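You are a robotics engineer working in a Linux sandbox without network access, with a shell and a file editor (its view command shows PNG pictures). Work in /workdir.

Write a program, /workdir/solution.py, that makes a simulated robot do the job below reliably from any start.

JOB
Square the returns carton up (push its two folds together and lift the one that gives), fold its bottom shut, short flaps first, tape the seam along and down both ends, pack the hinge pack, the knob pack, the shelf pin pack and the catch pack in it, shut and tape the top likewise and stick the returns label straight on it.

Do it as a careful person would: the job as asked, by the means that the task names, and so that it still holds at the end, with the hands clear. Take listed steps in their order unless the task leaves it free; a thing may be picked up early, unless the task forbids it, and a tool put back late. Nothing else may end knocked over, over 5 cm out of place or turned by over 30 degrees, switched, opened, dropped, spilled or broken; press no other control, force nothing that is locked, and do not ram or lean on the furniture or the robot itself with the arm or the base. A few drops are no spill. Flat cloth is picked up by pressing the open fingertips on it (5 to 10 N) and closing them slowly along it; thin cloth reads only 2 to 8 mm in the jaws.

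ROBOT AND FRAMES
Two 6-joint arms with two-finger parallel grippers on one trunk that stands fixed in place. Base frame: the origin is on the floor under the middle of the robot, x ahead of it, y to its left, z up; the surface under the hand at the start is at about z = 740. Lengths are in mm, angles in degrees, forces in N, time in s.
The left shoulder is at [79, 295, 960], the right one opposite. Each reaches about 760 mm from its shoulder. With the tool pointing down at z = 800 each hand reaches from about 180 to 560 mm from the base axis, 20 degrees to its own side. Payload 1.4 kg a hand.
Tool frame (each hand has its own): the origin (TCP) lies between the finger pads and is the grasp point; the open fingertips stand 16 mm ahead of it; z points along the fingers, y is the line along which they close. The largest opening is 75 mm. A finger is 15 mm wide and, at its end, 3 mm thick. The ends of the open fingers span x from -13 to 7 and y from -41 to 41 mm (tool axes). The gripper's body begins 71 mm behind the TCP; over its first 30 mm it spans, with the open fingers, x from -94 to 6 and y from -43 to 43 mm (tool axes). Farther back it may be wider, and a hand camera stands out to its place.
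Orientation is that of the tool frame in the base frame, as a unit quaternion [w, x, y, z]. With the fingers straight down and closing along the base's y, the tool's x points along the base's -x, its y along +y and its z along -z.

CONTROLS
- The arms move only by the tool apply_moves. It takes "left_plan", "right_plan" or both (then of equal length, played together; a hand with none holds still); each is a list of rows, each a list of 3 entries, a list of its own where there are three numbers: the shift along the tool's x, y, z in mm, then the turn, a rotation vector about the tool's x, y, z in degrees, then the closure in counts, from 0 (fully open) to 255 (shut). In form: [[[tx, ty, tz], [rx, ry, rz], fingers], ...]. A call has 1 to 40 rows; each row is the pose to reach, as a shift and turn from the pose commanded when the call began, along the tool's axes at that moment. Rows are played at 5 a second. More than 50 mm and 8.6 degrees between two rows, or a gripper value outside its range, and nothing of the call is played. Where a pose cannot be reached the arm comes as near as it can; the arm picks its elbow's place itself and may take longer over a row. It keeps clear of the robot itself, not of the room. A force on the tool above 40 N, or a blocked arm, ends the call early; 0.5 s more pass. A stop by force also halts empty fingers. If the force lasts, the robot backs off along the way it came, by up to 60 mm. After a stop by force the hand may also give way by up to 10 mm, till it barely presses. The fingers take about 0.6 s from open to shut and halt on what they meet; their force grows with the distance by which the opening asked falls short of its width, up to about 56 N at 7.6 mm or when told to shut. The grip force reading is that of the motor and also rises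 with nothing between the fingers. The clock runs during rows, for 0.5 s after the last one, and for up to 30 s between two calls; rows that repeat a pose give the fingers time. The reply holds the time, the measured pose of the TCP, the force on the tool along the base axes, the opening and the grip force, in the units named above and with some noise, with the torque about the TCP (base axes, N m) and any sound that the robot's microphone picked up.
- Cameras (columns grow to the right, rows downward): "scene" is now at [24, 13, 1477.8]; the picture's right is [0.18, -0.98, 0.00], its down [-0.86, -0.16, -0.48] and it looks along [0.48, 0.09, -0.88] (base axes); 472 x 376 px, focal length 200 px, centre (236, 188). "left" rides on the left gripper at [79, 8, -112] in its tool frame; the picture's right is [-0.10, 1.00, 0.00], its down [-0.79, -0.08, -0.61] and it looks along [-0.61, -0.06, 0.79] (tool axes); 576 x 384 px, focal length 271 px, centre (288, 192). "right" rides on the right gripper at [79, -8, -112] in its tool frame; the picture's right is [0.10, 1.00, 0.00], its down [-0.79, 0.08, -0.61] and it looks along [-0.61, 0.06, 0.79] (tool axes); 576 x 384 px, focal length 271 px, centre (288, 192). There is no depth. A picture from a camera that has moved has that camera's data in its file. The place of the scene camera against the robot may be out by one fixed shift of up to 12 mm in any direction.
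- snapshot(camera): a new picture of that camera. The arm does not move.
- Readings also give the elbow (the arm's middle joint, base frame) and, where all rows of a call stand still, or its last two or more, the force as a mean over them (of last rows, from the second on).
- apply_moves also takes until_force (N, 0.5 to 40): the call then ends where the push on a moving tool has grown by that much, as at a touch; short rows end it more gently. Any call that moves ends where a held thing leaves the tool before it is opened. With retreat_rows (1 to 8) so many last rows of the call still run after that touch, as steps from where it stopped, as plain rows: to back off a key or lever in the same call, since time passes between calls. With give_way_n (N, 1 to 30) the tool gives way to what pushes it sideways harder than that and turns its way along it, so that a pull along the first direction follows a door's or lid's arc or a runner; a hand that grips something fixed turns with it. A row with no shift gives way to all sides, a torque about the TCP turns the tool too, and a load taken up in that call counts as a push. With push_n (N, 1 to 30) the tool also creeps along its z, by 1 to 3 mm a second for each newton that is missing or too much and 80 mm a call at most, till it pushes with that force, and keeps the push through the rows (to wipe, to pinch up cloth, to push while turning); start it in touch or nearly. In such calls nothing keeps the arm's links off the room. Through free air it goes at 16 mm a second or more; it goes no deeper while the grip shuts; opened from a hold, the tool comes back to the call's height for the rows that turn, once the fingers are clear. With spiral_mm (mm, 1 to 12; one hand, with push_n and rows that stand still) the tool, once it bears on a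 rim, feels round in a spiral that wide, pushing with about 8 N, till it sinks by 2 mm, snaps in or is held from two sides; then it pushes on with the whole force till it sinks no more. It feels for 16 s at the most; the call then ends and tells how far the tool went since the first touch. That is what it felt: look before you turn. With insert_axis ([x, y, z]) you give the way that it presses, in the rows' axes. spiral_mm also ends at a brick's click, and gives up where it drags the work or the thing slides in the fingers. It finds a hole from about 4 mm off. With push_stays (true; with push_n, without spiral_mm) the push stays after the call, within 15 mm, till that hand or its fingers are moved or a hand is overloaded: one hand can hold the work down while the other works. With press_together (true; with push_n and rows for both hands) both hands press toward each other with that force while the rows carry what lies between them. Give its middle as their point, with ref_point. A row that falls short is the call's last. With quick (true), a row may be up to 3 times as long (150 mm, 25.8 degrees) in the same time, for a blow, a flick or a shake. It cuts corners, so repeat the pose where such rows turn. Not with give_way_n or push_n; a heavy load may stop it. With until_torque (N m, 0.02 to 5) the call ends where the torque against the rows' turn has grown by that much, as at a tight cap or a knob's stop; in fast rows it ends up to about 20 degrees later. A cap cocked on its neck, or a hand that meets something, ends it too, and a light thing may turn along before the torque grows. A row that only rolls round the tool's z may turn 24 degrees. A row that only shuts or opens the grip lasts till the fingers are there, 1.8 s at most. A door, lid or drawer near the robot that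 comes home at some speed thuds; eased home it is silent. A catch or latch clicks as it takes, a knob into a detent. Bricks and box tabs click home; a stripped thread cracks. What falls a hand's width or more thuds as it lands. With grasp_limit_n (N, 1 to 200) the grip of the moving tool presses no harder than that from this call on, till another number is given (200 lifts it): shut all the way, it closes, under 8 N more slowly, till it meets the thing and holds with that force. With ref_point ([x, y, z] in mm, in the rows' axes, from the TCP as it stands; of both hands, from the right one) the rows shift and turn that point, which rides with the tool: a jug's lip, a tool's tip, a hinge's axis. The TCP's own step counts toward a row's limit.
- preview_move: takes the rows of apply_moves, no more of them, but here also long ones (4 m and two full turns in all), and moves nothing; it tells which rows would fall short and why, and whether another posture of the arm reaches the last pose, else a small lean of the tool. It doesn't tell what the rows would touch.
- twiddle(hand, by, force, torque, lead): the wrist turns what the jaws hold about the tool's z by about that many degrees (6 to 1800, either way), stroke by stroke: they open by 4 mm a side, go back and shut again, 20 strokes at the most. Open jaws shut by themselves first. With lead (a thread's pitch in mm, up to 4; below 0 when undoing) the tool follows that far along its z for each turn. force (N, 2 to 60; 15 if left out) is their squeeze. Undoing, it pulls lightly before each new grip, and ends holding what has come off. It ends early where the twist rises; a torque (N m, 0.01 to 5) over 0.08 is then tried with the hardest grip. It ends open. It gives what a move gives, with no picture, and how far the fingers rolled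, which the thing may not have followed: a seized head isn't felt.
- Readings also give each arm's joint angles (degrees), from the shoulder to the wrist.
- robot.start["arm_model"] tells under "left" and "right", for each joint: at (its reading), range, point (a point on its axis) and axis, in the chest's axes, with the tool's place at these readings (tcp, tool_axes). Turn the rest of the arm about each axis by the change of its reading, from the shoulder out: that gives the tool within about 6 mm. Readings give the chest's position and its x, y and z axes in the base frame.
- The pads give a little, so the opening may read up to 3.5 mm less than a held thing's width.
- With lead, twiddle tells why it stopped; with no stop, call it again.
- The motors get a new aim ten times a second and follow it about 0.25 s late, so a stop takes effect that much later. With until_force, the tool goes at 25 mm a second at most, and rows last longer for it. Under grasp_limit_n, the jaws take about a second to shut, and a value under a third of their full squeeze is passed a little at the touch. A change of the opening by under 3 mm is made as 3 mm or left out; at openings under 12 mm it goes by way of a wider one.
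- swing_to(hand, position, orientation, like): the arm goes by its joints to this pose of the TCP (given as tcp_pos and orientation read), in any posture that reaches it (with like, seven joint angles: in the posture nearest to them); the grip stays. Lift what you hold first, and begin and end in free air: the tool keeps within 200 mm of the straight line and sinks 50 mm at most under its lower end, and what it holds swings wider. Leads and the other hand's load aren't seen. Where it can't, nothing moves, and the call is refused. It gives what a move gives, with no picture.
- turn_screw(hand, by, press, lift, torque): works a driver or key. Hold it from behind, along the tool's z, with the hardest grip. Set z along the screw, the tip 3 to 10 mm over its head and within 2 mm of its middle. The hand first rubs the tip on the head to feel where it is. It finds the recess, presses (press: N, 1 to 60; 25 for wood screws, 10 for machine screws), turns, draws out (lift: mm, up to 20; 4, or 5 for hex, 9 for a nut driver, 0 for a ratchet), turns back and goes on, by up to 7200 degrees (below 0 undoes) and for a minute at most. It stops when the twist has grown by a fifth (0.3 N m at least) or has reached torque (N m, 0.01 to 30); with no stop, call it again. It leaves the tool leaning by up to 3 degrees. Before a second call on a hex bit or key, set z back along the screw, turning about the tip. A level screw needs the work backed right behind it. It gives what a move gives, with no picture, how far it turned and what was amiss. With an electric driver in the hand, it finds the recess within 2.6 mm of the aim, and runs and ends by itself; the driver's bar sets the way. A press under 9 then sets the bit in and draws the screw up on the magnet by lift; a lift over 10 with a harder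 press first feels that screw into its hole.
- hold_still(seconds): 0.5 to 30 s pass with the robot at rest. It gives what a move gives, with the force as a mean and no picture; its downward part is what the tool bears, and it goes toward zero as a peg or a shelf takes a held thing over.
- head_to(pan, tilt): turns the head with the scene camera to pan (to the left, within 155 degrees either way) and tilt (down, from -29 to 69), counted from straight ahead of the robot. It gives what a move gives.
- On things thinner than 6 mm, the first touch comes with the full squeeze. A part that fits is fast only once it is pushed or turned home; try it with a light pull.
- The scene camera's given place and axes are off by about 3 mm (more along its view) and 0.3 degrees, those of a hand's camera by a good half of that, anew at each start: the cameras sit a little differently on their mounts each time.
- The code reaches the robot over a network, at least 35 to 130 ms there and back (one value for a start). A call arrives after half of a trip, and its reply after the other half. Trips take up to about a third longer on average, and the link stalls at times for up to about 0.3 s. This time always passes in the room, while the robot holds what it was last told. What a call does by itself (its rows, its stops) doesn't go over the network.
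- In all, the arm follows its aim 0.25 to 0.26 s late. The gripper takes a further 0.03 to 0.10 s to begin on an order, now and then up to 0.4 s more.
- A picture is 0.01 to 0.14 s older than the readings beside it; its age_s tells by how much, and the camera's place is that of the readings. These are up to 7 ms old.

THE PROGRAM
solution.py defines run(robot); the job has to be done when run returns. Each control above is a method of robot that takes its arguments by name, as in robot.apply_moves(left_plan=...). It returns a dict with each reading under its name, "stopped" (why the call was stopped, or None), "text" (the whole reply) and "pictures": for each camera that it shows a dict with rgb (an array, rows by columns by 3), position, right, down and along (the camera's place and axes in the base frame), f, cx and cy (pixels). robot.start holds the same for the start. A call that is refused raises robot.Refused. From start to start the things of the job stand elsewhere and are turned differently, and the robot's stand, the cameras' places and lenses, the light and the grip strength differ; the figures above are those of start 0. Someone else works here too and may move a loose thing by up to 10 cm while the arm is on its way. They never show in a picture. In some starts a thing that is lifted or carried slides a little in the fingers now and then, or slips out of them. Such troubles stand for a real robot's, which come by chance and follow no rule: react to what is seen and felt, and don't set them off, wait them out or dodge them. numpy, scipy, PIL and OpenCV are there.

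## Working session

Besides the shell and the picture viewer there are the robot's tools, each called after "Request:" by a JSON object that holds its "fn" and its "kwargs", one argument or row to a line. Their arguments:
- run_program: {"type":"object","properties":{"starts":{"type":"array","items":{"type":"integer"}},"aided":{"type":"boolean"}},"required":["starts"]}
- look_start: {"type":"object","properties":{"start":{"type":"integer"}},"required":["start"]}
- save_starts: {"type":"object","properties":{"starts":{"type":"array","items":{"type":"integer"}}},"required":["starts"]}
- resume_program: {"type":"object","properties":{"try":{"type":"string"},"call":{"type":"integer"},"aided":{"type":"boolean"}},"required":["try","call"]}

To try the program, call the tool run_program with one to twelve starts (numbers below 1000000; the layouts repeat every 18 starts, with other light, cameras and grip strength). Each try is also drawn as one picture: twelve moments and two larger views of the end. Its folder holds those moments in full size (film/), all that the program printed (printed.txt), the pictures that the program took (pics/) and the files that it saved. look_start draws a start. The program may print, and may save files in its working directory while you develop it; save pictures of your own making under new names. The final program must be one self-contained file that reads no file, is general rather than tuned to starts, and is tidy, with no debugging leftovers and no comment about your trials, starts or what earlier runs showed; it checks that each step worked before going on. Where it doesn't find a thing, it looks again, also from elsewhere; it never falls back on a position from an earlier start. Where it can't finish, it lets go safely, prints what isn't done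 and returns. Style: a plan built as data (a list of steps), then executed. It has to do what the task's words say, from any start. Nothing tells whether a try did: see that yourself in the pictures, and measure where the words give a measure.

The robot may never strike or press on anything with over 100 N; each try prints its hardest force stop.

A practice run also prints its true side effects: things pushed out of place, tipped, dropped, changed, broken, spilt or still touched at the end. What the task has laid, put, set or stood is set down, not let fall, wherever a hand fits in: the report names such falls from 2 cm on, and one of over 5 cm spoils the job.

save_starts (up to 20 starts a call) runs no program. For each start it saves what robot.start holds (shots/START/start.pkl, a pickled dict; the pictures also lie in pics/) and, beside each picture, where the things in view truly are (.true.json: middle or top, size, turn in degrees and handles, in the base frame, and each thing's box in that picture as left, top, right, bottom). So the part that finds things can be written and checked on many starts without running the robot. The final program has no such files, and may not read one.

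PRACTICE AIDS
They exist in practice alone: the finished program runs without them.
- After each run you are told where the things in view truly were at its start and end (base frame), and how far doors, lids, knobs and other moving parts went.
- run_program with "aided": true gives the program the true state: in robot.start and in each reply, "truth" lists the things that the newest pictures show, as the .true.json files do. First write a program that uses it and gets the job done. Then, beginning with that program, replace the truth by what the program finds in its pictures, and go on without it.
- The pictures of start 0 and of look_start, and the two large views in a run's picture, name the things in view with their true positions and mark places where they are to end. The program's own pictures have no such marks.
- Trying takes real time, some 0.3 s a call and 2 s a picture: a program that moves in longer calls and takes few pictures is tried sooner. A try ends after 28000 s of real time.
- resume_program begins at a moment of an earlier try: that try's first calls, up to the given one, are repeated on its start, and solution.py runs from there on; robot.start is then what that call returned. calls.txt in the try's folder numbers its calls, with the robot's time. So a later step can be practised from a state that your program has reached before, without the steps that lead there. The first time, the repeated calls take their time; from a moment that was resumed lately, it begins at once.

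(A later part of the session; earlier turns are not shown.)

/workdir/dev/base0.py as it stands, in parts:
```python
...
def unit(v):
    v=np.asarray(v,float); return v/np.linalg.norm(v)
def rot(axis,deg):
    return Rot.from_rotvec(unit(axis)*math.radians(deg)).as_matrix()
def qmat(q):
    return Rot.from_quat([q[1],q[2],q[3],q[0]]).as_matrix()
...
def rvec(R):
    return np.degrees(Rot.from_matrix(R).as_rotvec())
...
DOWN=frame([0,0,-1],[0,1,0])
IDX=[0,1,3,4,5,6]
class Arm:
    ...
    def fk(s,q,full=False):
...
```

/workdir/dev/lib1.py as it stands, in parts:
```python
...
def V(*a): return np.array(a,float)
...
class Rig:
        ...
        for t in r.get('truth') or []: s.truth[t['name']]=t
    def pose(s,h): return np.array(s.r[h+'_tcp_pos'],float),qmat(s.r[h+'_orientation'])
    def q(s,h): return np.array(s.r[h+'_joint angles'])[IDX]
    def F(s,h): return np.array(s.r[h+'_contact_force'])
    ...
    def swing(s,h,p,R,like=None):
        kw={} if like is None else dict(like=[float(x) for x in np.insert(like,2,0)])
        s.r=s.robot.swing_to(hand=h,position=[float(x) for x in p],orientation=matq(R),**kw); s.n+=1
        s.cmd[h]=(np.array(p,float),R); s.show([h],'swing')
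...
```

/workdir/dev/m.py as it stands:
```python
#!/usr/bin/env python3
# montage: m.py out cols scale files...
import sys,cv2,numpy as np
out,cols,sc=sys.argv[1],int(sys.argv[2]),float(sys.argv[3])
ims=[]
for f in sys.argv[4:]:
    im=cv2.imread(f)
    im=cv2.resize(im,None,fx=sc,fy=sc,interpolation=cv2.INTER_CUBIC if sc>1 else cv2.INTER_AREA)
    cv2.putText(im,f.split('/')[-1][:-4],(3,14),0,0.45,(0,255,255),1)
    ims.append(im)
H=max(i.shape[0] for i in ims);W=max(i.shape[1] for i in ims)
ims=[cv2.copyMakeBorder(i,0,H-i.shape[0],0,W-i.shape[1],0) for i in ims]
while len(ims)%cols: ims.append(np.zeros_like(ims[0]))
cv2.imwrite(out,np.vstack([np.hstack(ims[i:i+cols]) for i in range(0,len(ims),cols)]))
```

Request:
{"fn": "run_program", "kwargs": {
  "starts": [5],
  "aided": true
}}

```text
start 5: the program ran to its end; ended at 174 s after 108 calls; force stops 0; side effects: none; picture: runs/006_start5/film.png
truly, at the start (base frame, mm): returns carton middle [393.0, -97.0, 742.0], turned -90.0 degrees; hinge pack middle [292.0, 218.0, 760.0], turned 31.0 degrees; returns carton inside top [346.0, -97.0, 823.0], turned -90.0 degrees; knob pack middle [344.0, 339.0, 759.0], turned 170.0 degrees; shelf pin pack middle [500.0, 291.0, 755.0], turned 85.0 degrees; catch pack middle [422.0, 123.0, 757.0], turned 173.0 degrees; returns label middle [558.0, 144.0, 815.0], turned -94.0 degrees; returns carton left bottom flap middle [304.0, -67.0, 748.0], turned to 0.0 degrees (shut 90.0, open 0.0); returns carton front bottom flap middle [300.0, -97.0, 742.0], turned to 0.0 degrees (shut 90.0, open 0.0); returns carton left wall middle [394.0, -67.0, 748.0], turned to 2.0 degrees (shut 90.0, open 0.0); returns carton back bottom flap middle [299.0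, -257.0, 751.0], turned to 0.0 degrees (shut 90.0, open 0.0); returns carton back wall middle [393.0, -257.0, 751.0], turned to 178.0 degrees (shut 90.0, open 0.0); returns carton left top flap middle [483.0, -67.0, 748.0], turned to 0.0 degrees (shut 90.0, open 0.0); returns carton front top flap middle [487.0, -97.0, 742.0], turned to 0.0 degrees (shut 90.0, open 0.0); returns carton back top flap middle [487.0, -257.0, 751.0], turned to 0.0 degrees (shut 90.0, open 0.0); label feeder middle [583.0, 142.0, 777.0], turned -94.0 degrees
truly, at the end (base frame, mm): hinge pack middle [292.0, 218.0, 760.0], turned 31.0 degrees; returns carton inside top [346.0, -97.0, 823.0], turned -90.0 degrees; knob pack middle [344.0, 339.0, 759.0], turned 170.0 degrees; shelf pin pack middle [500.0, 291.0, 755.0], turned 85.0 degrees; catch pack middle [422.0, 123.0, 757.0], turned 173.0 degrees; returns label middle [558.0, 144.0, 815.0], turned -94.0 degrees; red tape gun middle [398.0, -488.0, 769.0], turned -16.0 degrees; returns carton right bottom flap middle [303.0, -287.0, 745.0], turned to -0.0 degrees (shut 90.0, open 0.0); returns carton back bottom flap middle [299.0, -257.0, 751.0], turned to 0.0 degrees (shut 90.0, open 0.0); returns carton right wall middle [393.0, -287.0, 745.0], turned to 2.0 degrees (shut 90.0, open 0.0); returns carton back wall middle [393.0, -257.0, 751.0], turned to 178.0 degrees (shut 90.0, open 0.0); returns carton back top flap middle [487.0, -257.0, 751.0], turned to 0.0 degrees (shut 90.0, open 0.0); returns carton front bottom flap middle [300.0, -97.0, 742.0], turned to 0.0 degrees (shut 90.0, open 0.0); returns carton left bottom flap middle [304.0, -67.0, 748.0], turned to 0.0 degrees (shut 90.0, open 0.0); returns carton left wall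 middle [394.0, -67.0, 748.0], turned to 2.0 degrees (shut 90.0, open 0.0); label feeder middle [583.0, 142.0, 777.0], turned -94.0 degrees
truly, parts that move: returns carton left bottom flap turns from 90 (shut) to 0 (open) degrees: 0 at the start, 0 to 0 on the way, 0 at the end; returns carton front bottom flap turns from 90 (shut) to 0 (open) degrees: 0 at the start, 0 to 0 on the way, 0 at the end; returns carton left wall turns from 90 (shut) to 0 (open) degrees: 2 at the start, 2 to 2 on the way, 2 at the end; returns carton back bottom flap turns from 90 (shut) to 0 (open) degrees: 0 at the start, 0 to 0 on the way, 0 at the end; returns carton back wall turns from 90 (shut) to 0 (open) degrees: 178 at the start, 178 to 178 on the way, 178 at the end; returns carton left top flap turns from 90 (shut) to 0 (open) degrees: 0 at the start, 0 to 0 on the way, 0 at the end; returns carton front top flap turns from 90 (shut) to 0 (open) degrees: 0 at the start, 0 to 0 on the way, 0 at the end; returns carton back top flap turns from 90 (shut) to 0 (open) degrees: 0 at the start, 0 to 0 on the way, 0 at the end
{'name': 'red tape gun', 'centre': [398.0, -488.0, 769.0], 'size': [307.0, 125.0, 58.0], 'yaw': -16.0, 'tilt': 0, 'foot_top_z': [740.0, 798.0], 'handles': [[303.0, -479.0, 769.0]]}
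ok
```

```bash
cd /workdir/runs/006_start5; /workdir/dev/m.py /workdir/v/a.png 4 0.65 right1[4-9].png right2?.png left0[0-3].png
```

```text
(no output)
```

View /workdir/v/a.png

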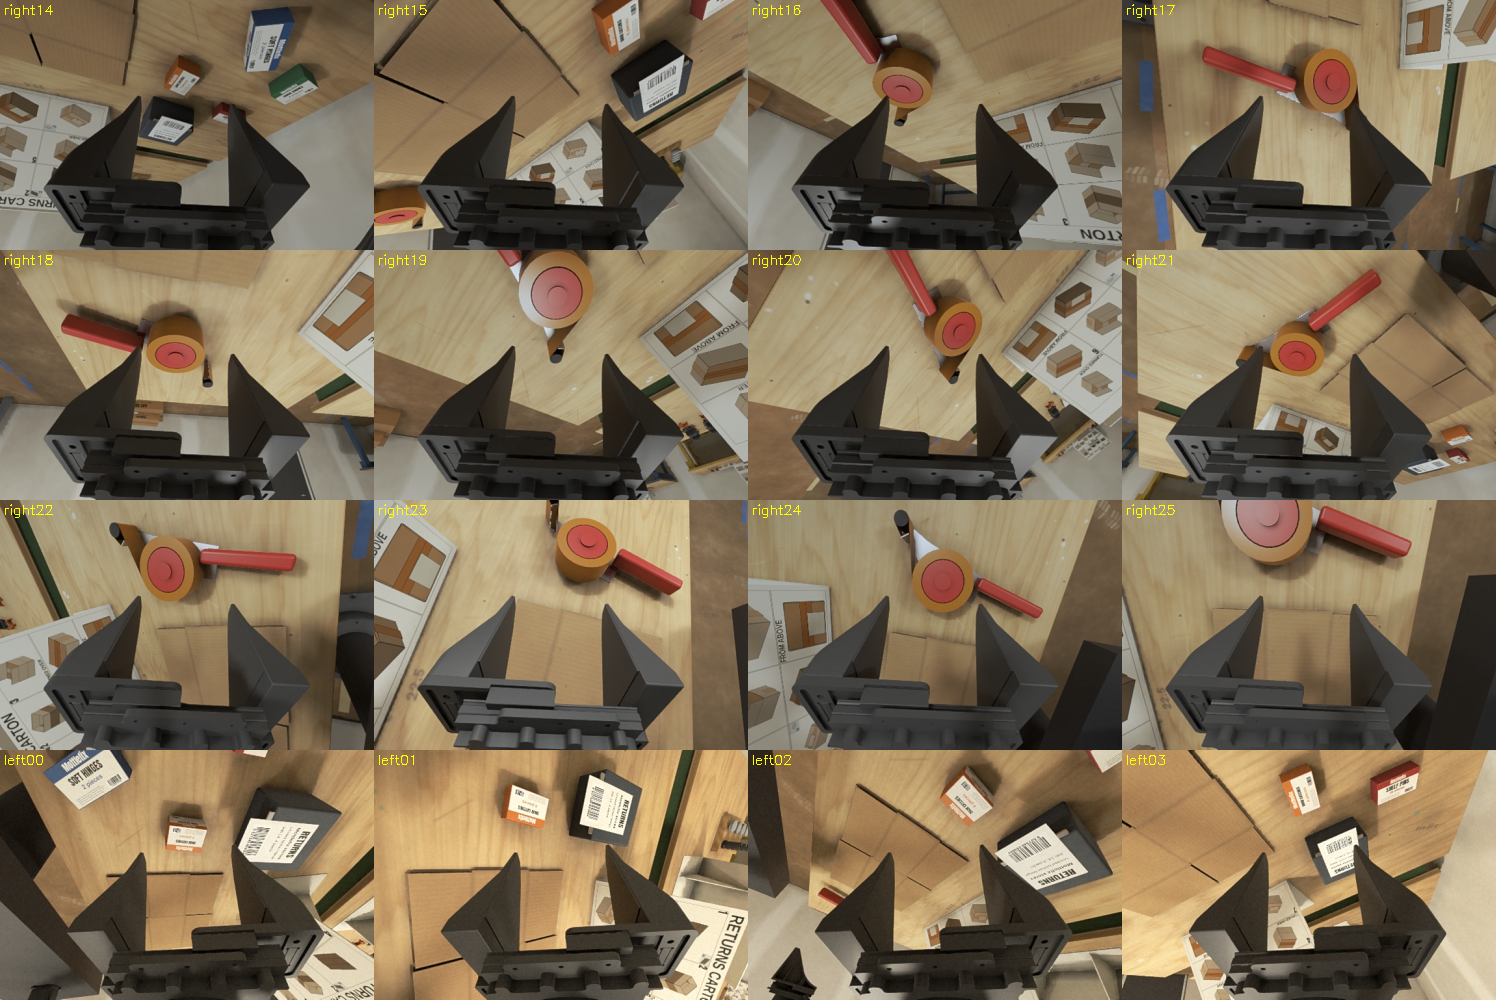

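```bash
cd /workdir/dev && cat > ba.py <<'EOF'
import sys,glob,pickle,cv2,numpy as np
from lib1 import *
from scipy.optimize import least_squares
from scipy.sparse import lil_matrix
D=sys.argv[1]
fs=sorted(glob.glob(D+'/left*.pkl')+glob.glob(D+'/right*.pkl'))
Ps=[pickle.load(open(f,'rb')) for f in fs]
def cam(P):
    U,_,Vt=np.linalg.svd(np.column_stack([P['right'],P['down'],P['along']])); return np.array(P['position'],float),U@Vt
masks={}
for h in('left','right'):
    st=np.array([P['rgb'].max(2) for P in Ps if P['cam']==h])
    m=(np.percentile(st,70,axis=0)<115).astype(np.uint8); m[:130]=0
    masks[h]=cv2.dilate(m,np.ones((11,11)))==0
xs,ys=np.meshgrid(np.arange(150,800,1.),np.arange(-750,500,1.),indexing='ij')
G=np.stack([xs,ys,xs*0+740],-1)
sift=cv2.SIFT_create(contrastThreshold=0.012,nfeatures=2500)
F=[]
for P in Ps:
    c,R=cam(P); q=(G-c)@R; z=np.maximum(q[...,2],1)
    u=(P['f']*q[...,0]/z+P['cx']-.5).astype(np.float32); v=(P['f']*q[...,1]/z+P['cy']-.5).astype(np.float32)
    gray=np.log(P['rgb'].astype(np.float32).mean(2)+10)
    o=cv2.remap(gray,u,v,cv2.INTER_CUBIC,borderMode=cv2.BORDER_REPLICATE)
    m=cv2.remap(masks[P['cam']].astype(np.uint8),u,v,cv2.INTER_NEAREST)*(z>50)*(np.linalg.norm(q,axis=2)<600)
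    o=np.clip(128+400*(o-cv2.GaussianBlur(o,(0,0),10)),0,255).astype(np.uint8)
    k=sift.detect(o,cv2.erode(m.astype(np.uint8),np.ones((9,9))))
    seen=set();kk=[]
    for a in k:
        if a.pt in seen or a.size<2.2: continue
        seen.add(a.pt); a.angle=0; kk.append(a)
    k,d=sift.compute(o,kk)
    pt=np.array([a.pt for a in k]); W=np.c_[pt[:,1]+150,pt[:,0]-750,pt[:,0]*0+740]
    q=(W-c)@R; F.append((W,q[:,:2]/q[:,2:],d))
par={}
def find(a):
    while par.setdefault(a,a)!=a: a=par[a]
    return a
bf=cv2.BFMatcher(); tot=0
for i in range(len(Ps)):
    for j in range(i):
        m=(np.linalg.norm(F[i][0][:,None,:2]-F[j][0][None,:,:2],axis=2)<70).astype(np.uint8)
        if m.sum()<100: continue
        ms=[a[0] for a in bf.knnMatch(F[i][2],F[j][2],k=2,mask=m) if len(a)==2 and a[0].distance<.72*a[1].distance]
        if len(ms)<12: continue
        a=np.array([x.queryIdx for x in ms]); b=np.array([x.trainIdx for x in ms])
        H,inl=cv2.findHomography(F[i][0][a,:2],F[j][0][b,:2],cv2.RANSAC,1.8)
        if H is None or inl.sum()<12: continue
        inl=inl[:,0]>0
        if np.median(np.linalg.norm(F[i][0][a][inl]-F[j][0][b][inl],axis=1))>55: continue
        for x,y in zip(a[inl],b[inl]): par[find((i,x))]=find((j,y))
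        tot+=1
tr={}
for k in list(par): tr.setdefault(find(k),[]).append(k)
tr=[t for t in tr.values() if len(set(i for i,_ in t))==len(t) and len(t)>=3]
print('pairs',tot,'tracks',len(tr))
ci=np.array([i for t in tr for i,_ in t]); pi=np.array([n for n,t in enumerate(tr) for _ in t]); ob=np.array([F[i][1][k] for t in tr for i,k in t])
print(np.bincount(ci,minlength=len(Ps)))
X0=np.array([np.mean([F[i][0][k] for i,k in t],0) for t in tr])
C0=np.array([cam(P)[0] for P in Ps]); R0=np.array([cam(P)[1] for P in Ps]); n=len(Ps)
import scipy.sparse as sp, scipy.sparse.linalg as sl
C=C0.copy();R=R0.copy();Xp=X0.copy()
for it in range(40):
    d=Xp[pi]-C[ci]; q=np.einsum('ni,nij->nj',d,R[ci]); r=(q[:,:2]/q[:,2:]-ob)*270
    e=np.linalg.norm(r,axis=1); sc=max(.7,20*.8**it); w=1/np.sqrt(1+(e/sc)**2)/.5
    Jq=np.zeros((len(q),2,3)); Jq[:,0,0]=Jq[:,1,1]=270/q[:,2]; Jq[:,:,2]=-270*q[:,:2]/q[:,2:]**2
    JX=np.einsum('nak,nik->nai',Jq,R[ci]); Jr=np.cross(JX,d[:,None,:])
    vals=np.concatenate([-JX,Jr,JX],2)*w[:,None,None]
    cols=np.concatenate([ci[:,None]*6+np.arange(6),6*n+pi[:,None]*3+np.arange(3)],1)
    A=sp.csr_matrix((vals.ravel(),(np.repeat(np.arange(2*len(q)),9),np.repeat(cols,2,0).ravel())),shape=(2*len(q),6*n+3*len(Xp)))
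    dz=Xp[:,2]-740; wz=1/(1+(dz/1.5)**2)/2**2+1e-4
    pw=np.r_[np.tile([1/10**2]*3+[1/.07**2]*3,n),np.c_[wz*0+1e-6,wz*0+1e-6,wz].ravel()]
    pr=np.r_[np.c_[C-C0,np.radians([rvec(a@b.T) for a,b in zip(R,R0)])].ravel(),np.c_[dz*0,dz*0,dz].ravel()]
    s=sl.spsolve((A.T@A+sp.diags(pw)).tocsc(),-(A.T@(r*w[:,None]).ravel()+pw*pr))
    sc_=s[:6*n].reshape(n,6); C+=sc_[:,:3]; R=Rot.from_rotvec(sc_[:,3:]).as_matrix()@R; Xp+=s[6*n:].reshape(-1,3)
print('med err',np.median(e),np.histogram(Xp[:,2],bins=np.arange(731,760,2))[0])
out=[]
for i,P in enumerate(Ps):
    h=P['cam']; p=np.array(P['read'][h+'_tcp_pos']); Rt=qmat(P['read'][h+'_orientation'])
    dR=R[i]@R0[i].T; pt=C[i]+dR@(p-C0[i])
    print(fs[i][-11:-4],(ci==i).sum(),'q',np.array(P['read'][h+'_joint angles'])[IDX].round().astype(int),'dtcp',pt-p,'drot',rvec(dR),'tool',Rt.T@rvec(dR))
    P['tC']=C[i];P['tR']=R[i];P['nobs']=(ci==i).sum();P['name']=fs[i][-11:-4]
pickle.dump(Ps,open(D+'/ba.pk','wb'))
EOF
time python3 ba.py ../runs/006_start5
```

```text
pairs 759 tracks 1613
[110 122 104 188 215 179 179 135  93 147  81 221  80 219 139 147  91 130 101 121 150 139 184 117 150 129 174 144 353 349 166 128 210 148 316 273 365 336 123 352 331 274 188 141 144 147 139 120 119
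 143  77  94]
med err 0.2449794199459069 [ 23  20  32  82 364  93  44  61  35  25  30  79  31   8]
/left00 110 q [ 20  17  97  59  86 -58] dtcp [  8.5  -2.  -14.8] drot [-3.1 -3.7 -1.8] tool [-2.7 -3.9  1.9]
/left01 122 q [ 50  39  71  74 126 -18] dtcp [  0.3 -11.8 -11.2] drot [-4.  -2.4 -1.9] tool [-0.9 -4.8 -1.1]
/left02 104 q [ 19  30  78  72  72 -28] dtcp [  8.6  -1.5 -15.1] drot [-3.2 -3.9 -2. ] tool [-0.3 -4.2  3.3]
/left03 188 q [ 36  24  78  71 106  18] dtcp [  2.3  -7.7 -11.2] drot [-3.6 -3.  -2.1] tool [ 2.8 -4.3  0.6]
/left04 215 q [ 36   4 112  48  96  92] dtcp [ 1.9 -7.  -7.4] drot [-3.3 -3.5 -1.8] tool [4.8 1.3 1. ]
/left05 179 q [22 24 93 48 99 78] dtcp [ 5.  -9.  -9.3] drot [-3.  -3.4 -1.9] tool [4.8 1.  0.7]
/left06 179 q [35 30 75 71 93 31] dtcp [  3.9  -7.6 -10.5] drot [-3.6 -3.4 -2. ] tool [ 3.6 -3.7  1.6]
/left07 135 q [31 32 70 79 92  6] dtcp [  4.8  -6.4 -12.3] drot [-3.7 -3.5 -2.2] tool [ 1.8 -4.8  2. ]
/left08 93 q [ 34  32  82  64  94 -19] dtcp [  6.1  -8.2 -12.3] drot [-3.6 -3.2 -1.9] tool [-0.3 -4.9  1.5]
/left09 147 q [ 55  34  83  66 120  18] dtcp [ -0.9 -14.3 -12.1] drot [-4.2 -2.4 -2.1] tool [ 1.9 -4.9 -0.6]
/left10 81 q [ 31  -5 128  29 102 -31] dtcp [  2.6  -4.3 -11.9] drot [-3.1 -3.3 -1.7] tool [-0.9 -4.7  0.1]
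/left11 221 q [32 18 94 60 94 51] dtcp [  2.8  -8.  -10.4] drot [-3.4 -3.6 -2.2] tool [ 4.7 -2.1  1.6]
/left12 80 q [ 15  42  66  80  81 -20] dtcp [ 10.5  -3.3 -18.3] drot [-3.2 -4.1 -2.1] tool [ 0.2 -4.7  3. ]
/left13 219 q [28 15 91 67 93 44] dtcp [  3.4  -4.8 -12. ] drot [-3.4 -3.5 -2. ] tool [ 4.5 -2.3  1.6]
/left14 139 q [ 5 25 86 69 67 24] dtcp [  6.7   1.9 -17.6] drot [-2.6 -4.2 -1.8] tool [ 3.3 -2.2  3.4]
/left15 147 q [15 40 68 72 76 81] dtcp [  7.1  -5.8 -10.9] drot [-3.  -4.1 -2.1] tool [4.3 1.1 3.2]
/left16 91 q [ 9 40 69 76 69 75] dtcp [  7.3  -3.7 -14.4] drot [-2.7 -4.3 -2. ] tool [3.9 0.8 3.7]
/left17 130 q [  3   2 112  54  76 -16] dtcp [  6.3   2.5 -18.7] drot [-2.2 -3.8 -2. ] tool [ 1.2 -4.   2.4]
/left18 101 q [ 61  34  73  77 115  24] dtcp [ -2.6 -12.7 -11.4] drot [-4.5 -2.4 -2. ] tool [ 2.1 -5.  -0.3]
/left19 121 q [ 2 40 70 75 71 -8] dtcp [ 10.3   1.2 -20.3] drot [-2.4 -4.  -1.9] tool [ 1.6 -3.5  3.3]
/left20 150 q [15 42 65 78 82 88] dtcp [  8.5  -6.6 -13.1] drot [-2.9 -3.9 -2.1] tool [4.2 1.5 2.8]
/left21 139 q [10 27 92 50 76 46] dtcp [  6.1  -4.3 -13.6] drot [-2.4 -3.7 -1.9] tool [ 4.1 -1.   2.5]
/left22 184 q [13 35 75 73 75 46] dtcp [  7.3  -2.3 -15.3] drot [-2.9 -4.2 -1.9] tool [ 4.2 -1.5  3.2]
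/left23 117 q [-1 24 88 66 63 34] dtcp [  5.8   3.  -18.8] drot [-2.2 -4.  -1.9] tool [ 3.4 -1.   3.4]
/left24 150 q [14 44 69 73 67 76] dtcp [  6.9  -6.4 -12.5] drot [-3.1 -4.4 -2.2] tool [4.  0.8 4.1]
/left25 129 q [-1 12 96 66 74 91] dtcp [  6.2   2.4 -14.7] drot [-2.  -3.9 -1.9] tool [3.2 2.3 2.7]
right00 174 q [ 52  28  88  55 111 -16] dtcp [ 4.2  2.1 -7.8] drot [-3.4 -2.8  0.6] tool [ 3.9  1.5 -1.6]
right01 144 q [ 42   3 120  33  93 -52] dtcp [ 4.4 -1.2 -2.8] drot [-3.9 -3.3  0.3] tool [ 2.7  3.6 -2.4]
right02 353 q [45 41 61 63 89 33] dtcp [  7.4   1.4 -14.5] drot [-3.5 -3.3  0.5] tool [ 3.9 -2.3 -1.7]
right03 349 q [ 44  43  60  64 106  62] dtcp [  5.3   3.6 -11.7] drot [-3.5 -2.8  0.9] tool [ 1.8 -3.7 -1.9]
right04 166 q [ 11  24 118  12  42  88] dtcp [ 4.3 -2.8 -9.3] drot [-4.1 -3.7 -0.1] tool [-0.3 -4.3 -3.5]
right05 128 q [ 37  32  79  57  75 110] dtcp [  6.5   2.6 -13.5] drot [-3.5 -3.7  0.6] tool [-2.  -4.3 -1.8]
right06 210 q [25 23 95 51 76 10] dtcp [ 5.6 -3.  -7.4] drot [-4.  -3.1  0.8] tool [ 4.5 -1.4 -1.9]
right07 148 q [  8  23 107  38  48  87] dtcp [ 3.8 -2.7 -8.3] drot [-4.2 -3.4  0.5] tool [-0.9 -4.4 -2.9]
right08 316 q [ 47  25  85  56 106  74] dtcp [  4.4   3.9 -10.4] drot [-3.3 -3.   0.7] tool [ 1.  -4.  -1.8]
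right09 273 q [33 30 82 46 83 74] dtcp [  7.   -0.2 -10.7] drot [-3.8 -3.3  0.3] tool [ 0.9 -4.5 -2.2]
right10 365 q [40 28 73 68 84 33] dtcp [  6.    2.8 -12. ] drot [-3.5 -3.2  0.5] tool [ 3.8 -2.5 -1.4]
right11 336 q [ 48  47  49  78 106  25] dtcp [  5.7   3.9 -11.9] drot [-3.3 -2.8  0.8] tool [ 3.9 -1.6 -1.3]
right12 123 q [ 10  21 106  36  59  48] dtcp [ 5.1 -5.4 -6.9] drot [-4.3 -3.3  0.4] tool [ 2.1 -4.2 -2.8]
right13 352 q [ 57  36  61  80 109  61] dtcp [  2.9   7.7 -14.5] drot [-3.  -2.9  1. ] tool [ 2.4 -3.2 -1.4]
right14 331 q [ 61  31  72  63 104  43] dtcp [  4.3   5.8 -17.4] drot [-3.3 -3.1  0.5] tool [ 3.6 -2.  -1.8]
right15 274 q [ 47  16 107  37 101  87] dtcp [  4.3   1.5 -11.5] drot [-3.6 -3.2  0.7] tool [ 0.1 -4.3 -2.4]
right16 188 q [ -9   3 112  49 101  27] dtcp [  5.7 -18.3   4.9] drot [-1.9 -1.4  1.4] tool [ 0.1 -2.3 -1.5]
right17 141 q [-59  39  77  81  54  25] dtcp [  2.5 -23.8  -2.5] drot [-2.6 -0.9  2.3] tool [ 0.7 -1.4 -3.2]
right18 144 q [ -6  22  90  64 107  80] dtcp [  8.1 -17.2   4.8] drot [-1.5 -1.6  1.9] tool [-2.  -1.6 -1.4]
right19 147 q [-34  29  74  66  81  18] dtcp [  5.8 -23.6   3.9] drot [-2.1 -0.8  1.6] tool [ 0.5 -1.8 -2. ]
right20 139 q [-57  28  80  79  63  -6] dtcp [  1.5 -27.4  -0.4] drot [-2.4 -0.6  2. ] tool [ 1.1 -1.1 -2.8]
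right21 120 q [-37  17  86  74  85 -64] dtcp [  4.1 -26.4   4.4] drot [-1.9 -0.7  1.7] tool [ 1.9  0.2 -1.9]
right22 119 q [-15 -12 133  34 102 -85] dtcp [  4.  -23.    8.8] drot [-2. -1.  1.] tool [ 1.9  0.9 -1.2]
right23 143 q [ 24  46  83  75 141 -66] dtcp [  7.9 -10.8   4.9] drot [-1.  -1.8  1.9] tool [2.4 1.4 0.3]
right24 77 q [ -10   19   91   61  110 -104] dtcp [  7.9 -19.3   8.7] drot [-2.  -1.2  1.5] tool [ 1.6  2.  -1.1]
right25 94 q [  3  22 106  58 113 -83] dtcp [  9.1 -17.7   6.6] drot [-1.5 -1.6  2. ] tool [ 2.3  1.5 -1.1]
real	4m6.924s
user	3m26.196s
sys	0m7.060s
```

```bash
cd /workdir/dev && python3 - <<'EOF'
s=open('ba.py').read()
a=s.index("ci=np.array([i for t")
b=s.index("import scipy.sparse as sp")
s1=s[:b]+"pickle.dump((fs,ci,pi,ob,X0),open(D+'/tracks.pk','wb'))\n"
s1=s1.replace("        m=(np.linalg.norm(F[i][0][:,None,:2]-F[j][0][None,:,:2],axis=2)<70).astype(np.uint8)\n        if m.sum()<100: continue\n","")
s1=s1.replace("k=2,mask=m) if len(a)==2 and a[0].distance<.72*a[1].distance]","k=2) if len(a)==2 and a[0].distance<.8*a[1].distance and np.linalg.norm(F[i][0][a[0].queryIdx]-F[j][0][a[0].trainIdx])<80]")
open('ba1.py','w').write(s1)
EOF
cat > ba2.py <<'EOF'
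import sys,glob,pickle,cv2,numpy as np
from lib1 import *
import scipy.sparse as sp, scipy.sparse.linalg as sl
D=sys.argv[1]
fs,ci,pi,ob,X0=pickle.load(open(D+'/tracks.pk','rb'))
Ps=[pickle.load(open(f,'rb')) for f in fs]
def cam(P):
    U,_,Vt=np.linalg.svd(np.column_stack([P['right'],P['down'],P['along']])); return np.array(P['position'],float),U@Vt
C0=np.array([cam(P)[0] for P in Ps]); R0=np.array([cam(P)[1] for P in Ps]); n=len(Ps)
C=C0.copy();R=R0.copy();Xp=X0.copy()
for it in range(45):
    d=Xp[pi]-C[ci]; q=np.einsum('ni,nij->nj',d,R[ci]); r=(q[:,:2]/q[:,2:]-ob)*270
    e=np.linalg.norm(r,axis=1); sc=max(.7,20*.8**it); w=1/np.sqrt(1+(e/sc)**2)/.5
    Jq=np.zeros((len(q),2,3)); Jq[:,0,0]=Jq[:,1,1]=270/q[:,2]; Jq[:,:,2]=-270*q[:,:2]/q[:,2:]**2
    JX=np.einsum('nak,nik->nai',Jq,R[ci]); Jr=np.cross(JX,d[:,None,:])
    vals=np.concatenate([-JX,Jr,JX],2)*w[:,None,None]
    cols=np.concatenate([ci[:,None]*6+np.arange(6),6*n+pi[:,None]*3+np.arange(3)],1)
    A=sp.csr_matrix((vals.ravel(),(np.repeat(np.arange(2*len(q)),9),np.repeat(cols,2,0).ravel())),shape=(2*len(q),6*n+3*len(Xp)))
    dz=Xp[:,2]-740
    wz=(1/(1+(dz/1.)**2)**2/1**2+1e-6) if it>25 else dz*0+1e-5
    pw=np.r_[np.tile([1/10**2]*3+[1/.3**2]*3,n),np.c_[wz*0+1e-6,wz*0+1e-6,wz].ravel()]
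    pr=np.r_[np.c_[C-C0,Rot.from_matrix(R@R0.transpose(0,2,1)).as_rotvec()].ravel(),np.c_[dz*0,dz*0,dz].ravel()]
    H=(A.T@A+sp.diags(pw)).tocsr(); gv=-(A.T@(r*w[:,None]).ravel()+pw*pr); m=6*n
    Hp=H[m:,m:].tobsr((3,3)); Hi=sp.bsr_matrix((np.linalg.inv(Hp.data),Hp.indices,Hp.indptr),shape=Hp.shape); B=H[:m,m:]
    s1=np.linalg.solve((H[:m,:m]-B@Hi@B.T).toarray(),gv[:m]-B@(Hi@gv[m:])); s2=Hi@(gv[m:]-B.T@s1)
    sc_=s1.reshape(n,6); C+=sc_[:,:3]; R=Rot.from_rotvec(sc_[:,3:]).as_matrix()@R; Xp+=s2.reshape(-1,3)
    if it==25:
        rng=np.random.default_rng(0); best=(0,)
        for _ in range(5000):
            a,b,c=Xp[rng.choice(len(Xp),3,replace=False)]; nn=unit(np.cross(b-a,c-a)); nn*=np.sign(nn[2]); k=(np.abs((Xp-a)@nn)<1).sum()
            if k>best[0] and nn[2]>.97: best=(k,nn,a)
        print(best[0],best[1]*57.3); Rg=Rot.align_vectors([Z],[best[1]])[0].as_matrix(); o=C.mean(0)
        Xp=(Xp-o)@Rg.T+o; C=(C-o)@Rg.T+o; R=Rg@R; dz=740-((best[2]-o)@Rg.T+o)[2]; Xp[:,2]+=dz; C[:,2]+=dz
print('med err',np.median(e),np.histogram(Xp[:,2],bins=np.arange(731,760,2))[0])
for i,P in enumerate(Ps):
    h=P['cam']; p=np.array(P['read'][h+'_tcp_pos']); Rt=qmat(P['read'][h+'_orientation'])
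    dR=R[i]@R0[i].T; pt=C[i]+dR@(p-C0[i])
    if i%3==0: print(fs[i][-11:-4],(ci==i).sum(),'q',np.array(P['read'][h+'_joint angles'])[IDX].round().astype(int),'dtcp',pt-p,'drot',rvec(dR),'tool',Rt.T@rvec(dR))
    P['tC']=C[i];P['tR']=R[i];P['nobs']=(ci==i).sum();P['name']=fs[i][-11:-4]
pickle.dump(Ps,open(D+'/ba.pk','wb'))
EOF
time python3 ba1.py ../runs/006_start5; time python3 ba2.py ../runs/006_start5
```

```text
pairs 701 tracks 1735
[123 144 132 196 231 179 169 151 109 161 105 259  85 241 158 158 108 116 116 123 158 146 194 125 152 144 222 183 386 362 186 164 238 170 356 290 401 403 161 388 369 298 192 137 132 151 150 115 128
 140  72  99]
516 [ 1.9  0.1 57.3]
med err 0.24199769703553747 [  1   2  15  49 692  54  40  31  39  44  71  28  10   8]
/left00 123 q [ 20  17  97  59  86 -58] dtcp [ 6.6 -3.5  7. ] drot [-0.2 -3.  -1.5] tool [-2.7 -0.9  1.8]
/left03 196 q [ 36  24  78  71 106  18] dtcp [ 2.8 -9.1  5.6] drot [-0.8 -2.4 -1.8] tool [ 0.4 -2.9  1.2]
/left06 169 q [35 30 75 71 93 31] dtcp [ 4.  -7.6  4.6] drot [-0.8 -2.8 -1.7] tool [ 0.8 -2.9  1.6]
/left09 161 q [ 55  34  83  66 120  18] dtcp [ -0.4 -11.9   2.6] drot [-1.4 -1.8 -1.8] tool [ 0.1 -2.9  0.4]
/left12 85 q [ 15  42  66  80  81 -20] dtcp [ 8.5 -3.3  2.6] drot [-0.3 -3.4 -1.8] tool [-1.8 -2.7  2.2]
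/left15 158 q [15 40 68 72 76 81] dtcp [ 5.2 -3.8  5.1] drot [-0.1 -3.5 -1.8] tool [ 2.6 -1.2  2.6]
/left18 116 q [ 61  34  73  77 115  24] dtcp [ -1.2 -12.2   1.2] drot [-1.6 -1.8 -1.8] tool [ 0.3 -2.9  0.6]
/left21 146 q [10 27 92 50 76 46] dtcp [ 4.4 -2.7  5.6] drot [ 0.4 -3.2 -1.7] tool [ 1.4 -2.2  2.5]
/left24 152 q [14 44 69 73 67 76] dtcp [ 5.1 -3.6  3.5] drot [-0.3 -3.7 -1.9] tool [ 2.4 -1.4  3.1]
right01 183 q [ 42   3 120  33  93 -52] dtcp [4.9 2.7 5. ] drot [-1.1 -2.7  0.6] tool [ 2.3  0.8 -1.5]
right04 186 q [ 11  24 118  12  42  88] dtcp [ 4.2  1.5 -1.3] drot [-1.3 -3.1  0.2] tool [-1.1 -1.6 -2.7]
right07 170 q [  8  23 107  38  48  87] dtcp [ 3.8  0.8 -2.6] drot [-1.3 -2.9  0.8] tool [-1.1 -1.6 -2.6]
right10 401 q [40 28 73 68 84 33] dtcp [ 7.2  2.9 -0.3] drot [-0.7 -2.6  0.8] tool [ 0.9 -2.3 -1.3]
right13 388 q [ 57  36  61  80 109  61] dtcp [4.4 6.9 0.5] drot [-0.2 -2.3  1.3] tool [-0.3 -2.4 -1. ]
right16 192 q [ -9   3 112  49 101  27] dtcp [ 4.2 -1.2  3. ] drot [-1.5 -1.4  0.7] tool [ 0.1 -2.  -0.7]
right19 151 q [-34  29  74  66  81  18] dtcp [ 1.9 -5.4  0.4] drot [-1.8 -0.7  0.8] tool [ 0.5 -1.7 -1.3]
right22 128 q [-15 -12 133  34 102 -85] dtcp [ 1.7 -2.4  5.7] drot [-1.8 -0.9  0.2] tool [ 1.6  1.1 -0.6]
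right25 99 q [  3  22 106  58 113 -83] dtcp [6.  0.7 4.1] drot [-1.2 -1.5  1.2] tool [ 2.   1.2 -0.4]
real	1m30.052s
user	1m27.504s
sys	0m3.867s

real	0m5.400s
user	0m3.975s
sys	0m0.290s
```

```bash
cd /workdir/dev && cat > fitk.py <<'EOF'
import sys,pickle
from lib1 import *
from scipy.optimize import least_squares
D=sys.argv[1]; Ps=pickle.load(open(D+'/ba.pk','rb'))
st=pickle.load(open('/workdir/shots/%s/start.pkl'%D.split('start')[-1],'rb'))
arm={h:Arm(st['arm_model'][h],V(0,0,960)) for h in('left','right')}
def cam(P):
    U,_,Vt=np.linalg.svd(np.column_stack([P['right'],P['down'],P['along']])); return np.array(P['position'],float),U@Vt
def grav(a,q):
    p,R,P,A=a.fk(q,True)
    ms=[(1,1.5,(P[1]+P[2])/2),(2,1.0,(P[2]+P[3])/2),(3,.47,(P[3]+P[4])/2),(4,.4,P[5]),(5,.7,p+R@V(-40,0,-90))]
    return np.array([sum(np.cross(c-P[j],V(0,0,-9.81*m))@A[j] for k,m,c in ms if k>=j)/1000 for j in range(6)])
for P in Ps:
    h=P['cam']; P['q']=np.array(P['read'][h+'_joint angles'])[IDX]; P['tau']=grav(arm[h],P['q']); P['fk']=arm[h].fk(P['q']); P['c0']=cam(P)
    P['p']=np.array(P['read'][h+'_tcp_pos']); P['Rt']=qmat(P['read'][h+'_orientation'])
e=np.array([np.r_[P['fk'][0]-P['p'],rvec(P['fk'][1]@P['Rt'].T)] for P in Ps]); print('fk vs read',np.abs(e).max(0))
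print('tau',np.array([P['tau'] for P in Ps]).mean(0),np.array([P['tau'] for P in Ps]).std(0))
np.set_printoptions(precision=2)
def res(x,mode,show=False):
    out=[];Rg=rot(Z,x[0])
    for P in Ps:
        k=0 if P['cam']=='left' else 1; y=x[15+12*k:27+12*k]
        dq=y[:6]+x[3:9]*P['tau']*(mode>0)+x[9:15]*np.tanh(P['tau']/.05)*(mode>1)
        p,R=arm[P['cam']].fk(P['q']+dq); p0,R0=P['fk']; dR=R@R0.T
        c=p+dR@(P['c0'][0]-p0)+R@y[6:9]; Rc=dR@P['c0'][1]@Rot.from_rotvec(np.radians(y[9:12])).as_matrix()
        tc=Rg@(P['tC']-V(400,0,0))+V(400+x[1],x[2],0)
        out.append(np.r_[tc-c,rvec(Rg@P['tR']@Rc.T)*5])
    out=np.array(out)
    if show: return out
    return np.r_[out.ravel(),x[3:15]*.3,x[15:]*np.tile([.2]*6+[.5]*3+[4]*3,2)]
for mode in (0,1,2):
    r=least_squares(res,np.zeros(39),args=(mode,),loss='soft_l1'); x=r.x; o=res(x,mode,True)
    print(mode,'rms mm',o[:,:3].std(0),'deg',o[:,3:].std(0)/5,'\n gauge',x[:3],'comp',x[3:9],'back',x[9:15],'\n L',x[15:27],'\n R',x[27:])
EOF
python3 fitk.py ../runs/006_start5
```

```text
fk vs read [0.5 0.6 0.6 0.1 0.2 0.2]
tau [ 0.   9.   5.3  0.2  0.  -0. ] [0.  1.7 0.3 0.3 0.2 0. ]
0 rms mm [0.69 0.6  0.91] deg [0.32 0.2  0.14] 
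 gauge [-0.19  3.54 -3.01] comp [ 0. -0.  0.  0.  0. -0.] back [-0. -0.  0.  0.  0. -0.] 
 L [ 0.91  0.16 -0.5  -2.56  0.75 -1.13  0.46 -0.61 -4.65 -0.02 -0.07 -0.02] 
 R [-0.06  0.21 -0.22 -1.66  1.66 -1.18 -0.18  0.74 -1.27 -0.07 -0.   -0.04]
1 rms mm [0.64 0.6  0.87] deg [0.32 0.15 0.14] 
 gauge [-0.2   3.82 -3.28] comp [ 0.    0.02  0.23  0.33 -0.22  0.9 ] back [-0. -0. -0.  0. -0. -0.] 
 L [ 0.92  0.05 -1.96 -2.41  0.77 -1.12  0.46 -0.61 -3.9  -0.04 -0.07 -0.03] 
 R [-0.1   0.03 -1.5  -1.69  1.65 -1.21 -0.35  0.74 -0.93 -0.1   0.03 -0.02]
2 rms mm [0.62 0.6  0.87] deg [0.33 0.15 0.14] 
 gauge [-0.2   3.78 -3.26] comp [-0.    0.02  0.2   0.19 -0.48 -0.  ] back [ 0.    0.02 -0.76  0.08  0.06  0.16] 
 L [ 0.92  0.02 -1.08 -2.4   0.76 -1.13  0.46 -0.62 -3.81 -0.05 -0.07 -0.03] 
 R [-0.1   0.03 -0.62 -1.68  1.66 -1.2  -0.33  0.77 -0.91 -0.12  0.03 -0.01]
```

```bash
cd /workdir/dev && cat > gunm.py <<'EOF'
import sys,pickle
from lib1 import *
Ps={P['name'].strip('/'):P for P in pickle.load(open('../runs/006_start5/ba.pk','rb'))}
O=V(398,-488,740)-V(3.5,-3,0); u=rot(Z,-16)@X; v=np.cross(Z,u); S=3
def ortho(P,z):
    a,b=np.meshgrid(np.arange(-170,170,1/S),np.arange(80,-80,-1/S))
    G=O+a[...,None]*u+b[...,None]*v+Z*z; q=(G-P['tC'])@P['tR']
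    o=cv2.remap(P['rgb'],(P['f']*q[...,0]/q[...,2]+P['cx']-.5).astype('f4'),(P['f']*q[...,1]/q[...,2]+P['cy']-.5).astype('f4'),cv2.INTER_CUBIC)[:,:,::-1].copy()
    for k in range(-160,170,20):
        for m in range(-60,80,20): cv2.circle(o,((k+170)*S,(80-m)*S),1,(255,255,0),-1)
        cv2.putText(o,str(k),((k+170)*S-10,12),0,.35,(0,0,0))
    for m in range(-60,80,20): cv2.putText(o,str(m),(0,(80-m)*S+4),0,.35,(0,0,0))
    cv2.putText(o,P['name']+' z%d'%z,(30,40),0,.5,(255,0,0))
    return o
cv2.imwrite('../v/a.png',np.vstack([ortho(Ps['right24'],53),ortho(Ps['right22'],53),ortho(Ps['right17'],44)]))
EOF
python3 gunm.py
```

```text
(no output)
```

View /workdir/v/a.png

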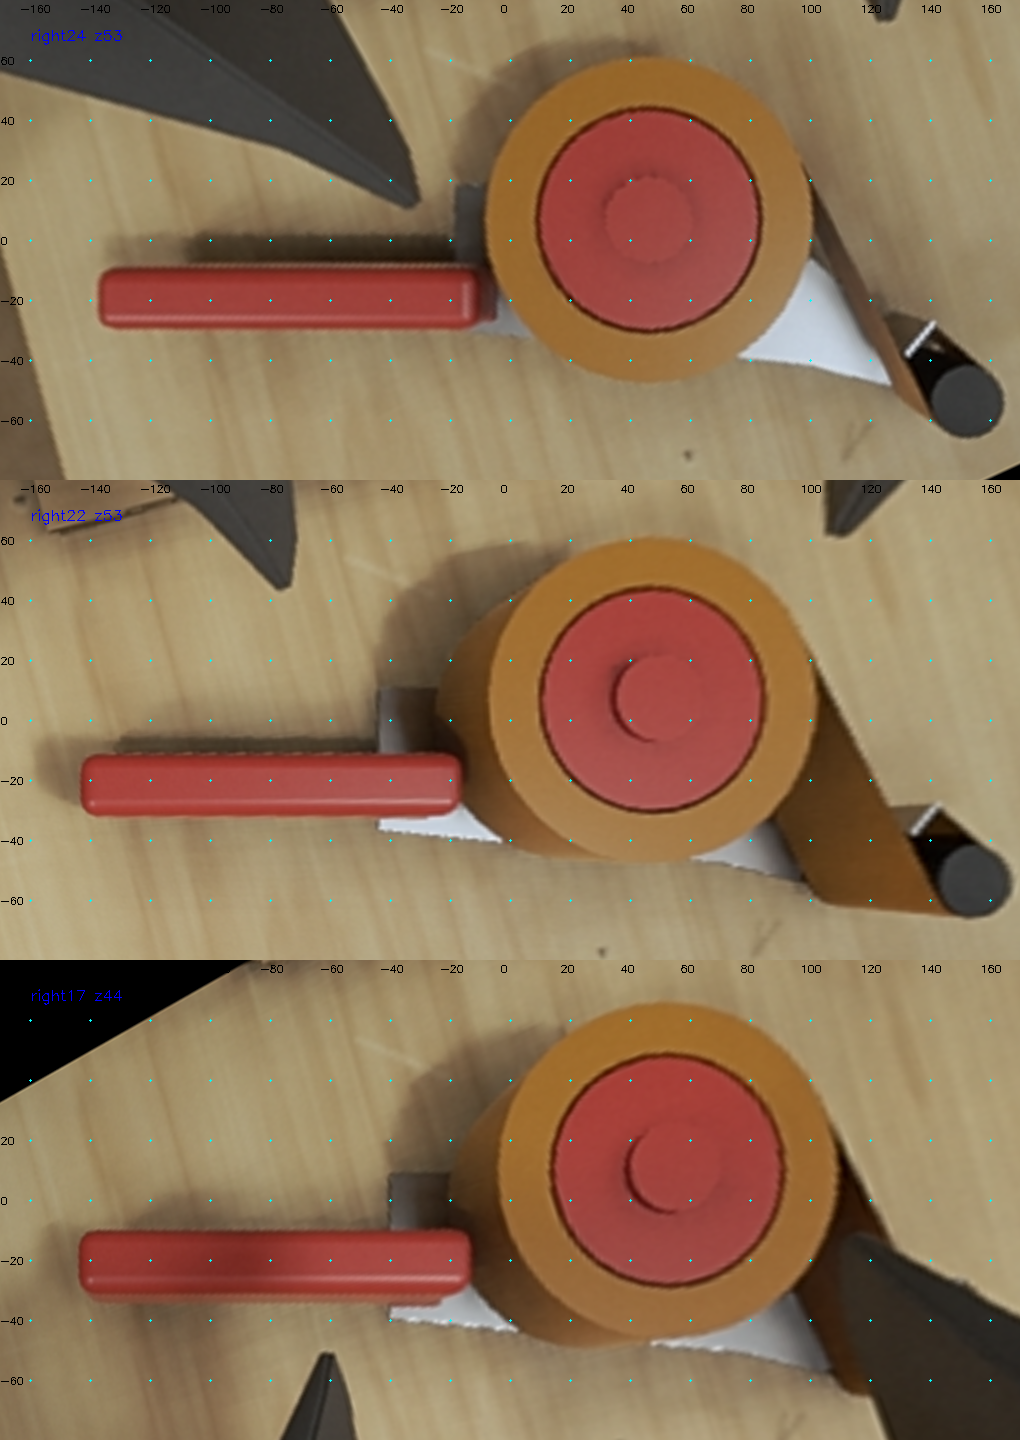

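```bash
cd /workdir/dev && cat > fitfk.py <<'EOF'
import pickle
from lib1 import *
from scipy.optimize import least_squares
Ps=pickle.load(open('../runs/006_start5/ba.pk','rb'))
np.set_printoptions(precision=3)
def fk(c,s,q):
    th=q[1]+q[2]+q[3]; Rz=rot(Z,s*q[0]); r=np.radians
    R=Rz@rot(Y,th-180+c[9])@rot(X,-s*(q[4]-90))@DOWN@rot(Z,s*q[5]+c[10])
    a=r(q[1]+q[2]-c[3])
    W=V(60,-s*300,960+c[11])+Rz@V(c[0]+c[1]*np.sin(r(q[1]))+c[2]*np.sin(a)+c[4]*np.sin(r(th)),s*c[8],c[1]*np.cos(r(q[1]))+c[2]*np.cos(a)+c[4]*np.cos(r(th)))
    return W+R@V(c[5],c[6]*s,c[7]),R
def res(c):
    o=[]
    for P in Ps:
        for h,s in(('left',-1),('right',1)):
            p,R=fk(c,s,np.array(P['read'][h+'_joint angles'])[IDX]); o.append(np.r_[p-P['read'][h+'_tcp_pos'],4*rvec(R@qmat(P['read'][h+'_orientation']).T)])
    return np.array(o).ravel()
c0=np.array([20,264,252.3,13.76,73.6,42.6,0,167.3,0,0,0,0]); print(res(c0).reshape(-1,6).std(0),res(c0).reshape(-1,6).mean(0))
r=least_squares(lambda c:np.r_[res(c),(c-c0)*.5],c0); print(r.x,res(r.x).reshape(-1,6).std(0))
for h in('left','right'):
    o=[]
    for P in Ps:
        if P['cam']!=h: continue
        Rt=qmat(P['read'][h+'_orientation']); o.append(np.r_[Rt.T@(P['position']-np.array(P['read'][h+'_tcp_pos'])),Rt.T@P['right'],Rt.T@P['down'],Rt.T@P['along']])
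    print(h,np.mean(o,0),np.std(o,0)[:4])
import json
for s in range(18):
    d=pickle.load(open(f'/workdir/shots/{s}/start.pkl','rb')); h='right'; P=d['pictures'][h]; Rt=qmat(d[h+'_orientation'])
    if s<5: print(Rt.T@(P['position']-np.array(d[h+'_tcp_pos'])),Rt.T@P['along'],P['f'])
EOF
python3 fitfk.py
```

```text
[0.464 0.554 0.286 0.244 0.239 0.228] [ 1.303 -0.07  -0.512 -0.013 -0.099 -0.001]
[ 19.901 264.111 252.278  13.817  74.044  43.946  -0.057 166.305  -0.029   0.023   0.001  -0.378] [0.18  0.195 0.185 0.246 0.238 0.227]
left [  78.65     7.808 -112.806   -0.096    0.995   -0.      -0.787   -0.076   -0.612   -0.609   -0.059    0.791] [0.228 0.47  0.218 0.001]
right [  79.163   -7.931 -112.842    0.099    0.995   -0.      -0.787    0.078   -0.612   -0.609    0.061    0.791] [0.313 0.331 0.23  0.001]
[  77.907   -7.866 -113.303] [-0.609  0.06   0.791] 270.6
[  78.729   -8.299 -112.949] [-0.609  0.06   0.791] 270.6
[  79.123   -8.436 -113.11 ] [-0.608  0.061  0.791] 270.6
[  78.581   -8.627 -112.748] [-0.608  0.059  0.792] 270.6
[  78.502   -7.261 -113.004] [-0.608  0.06   0.791] 270.6
```

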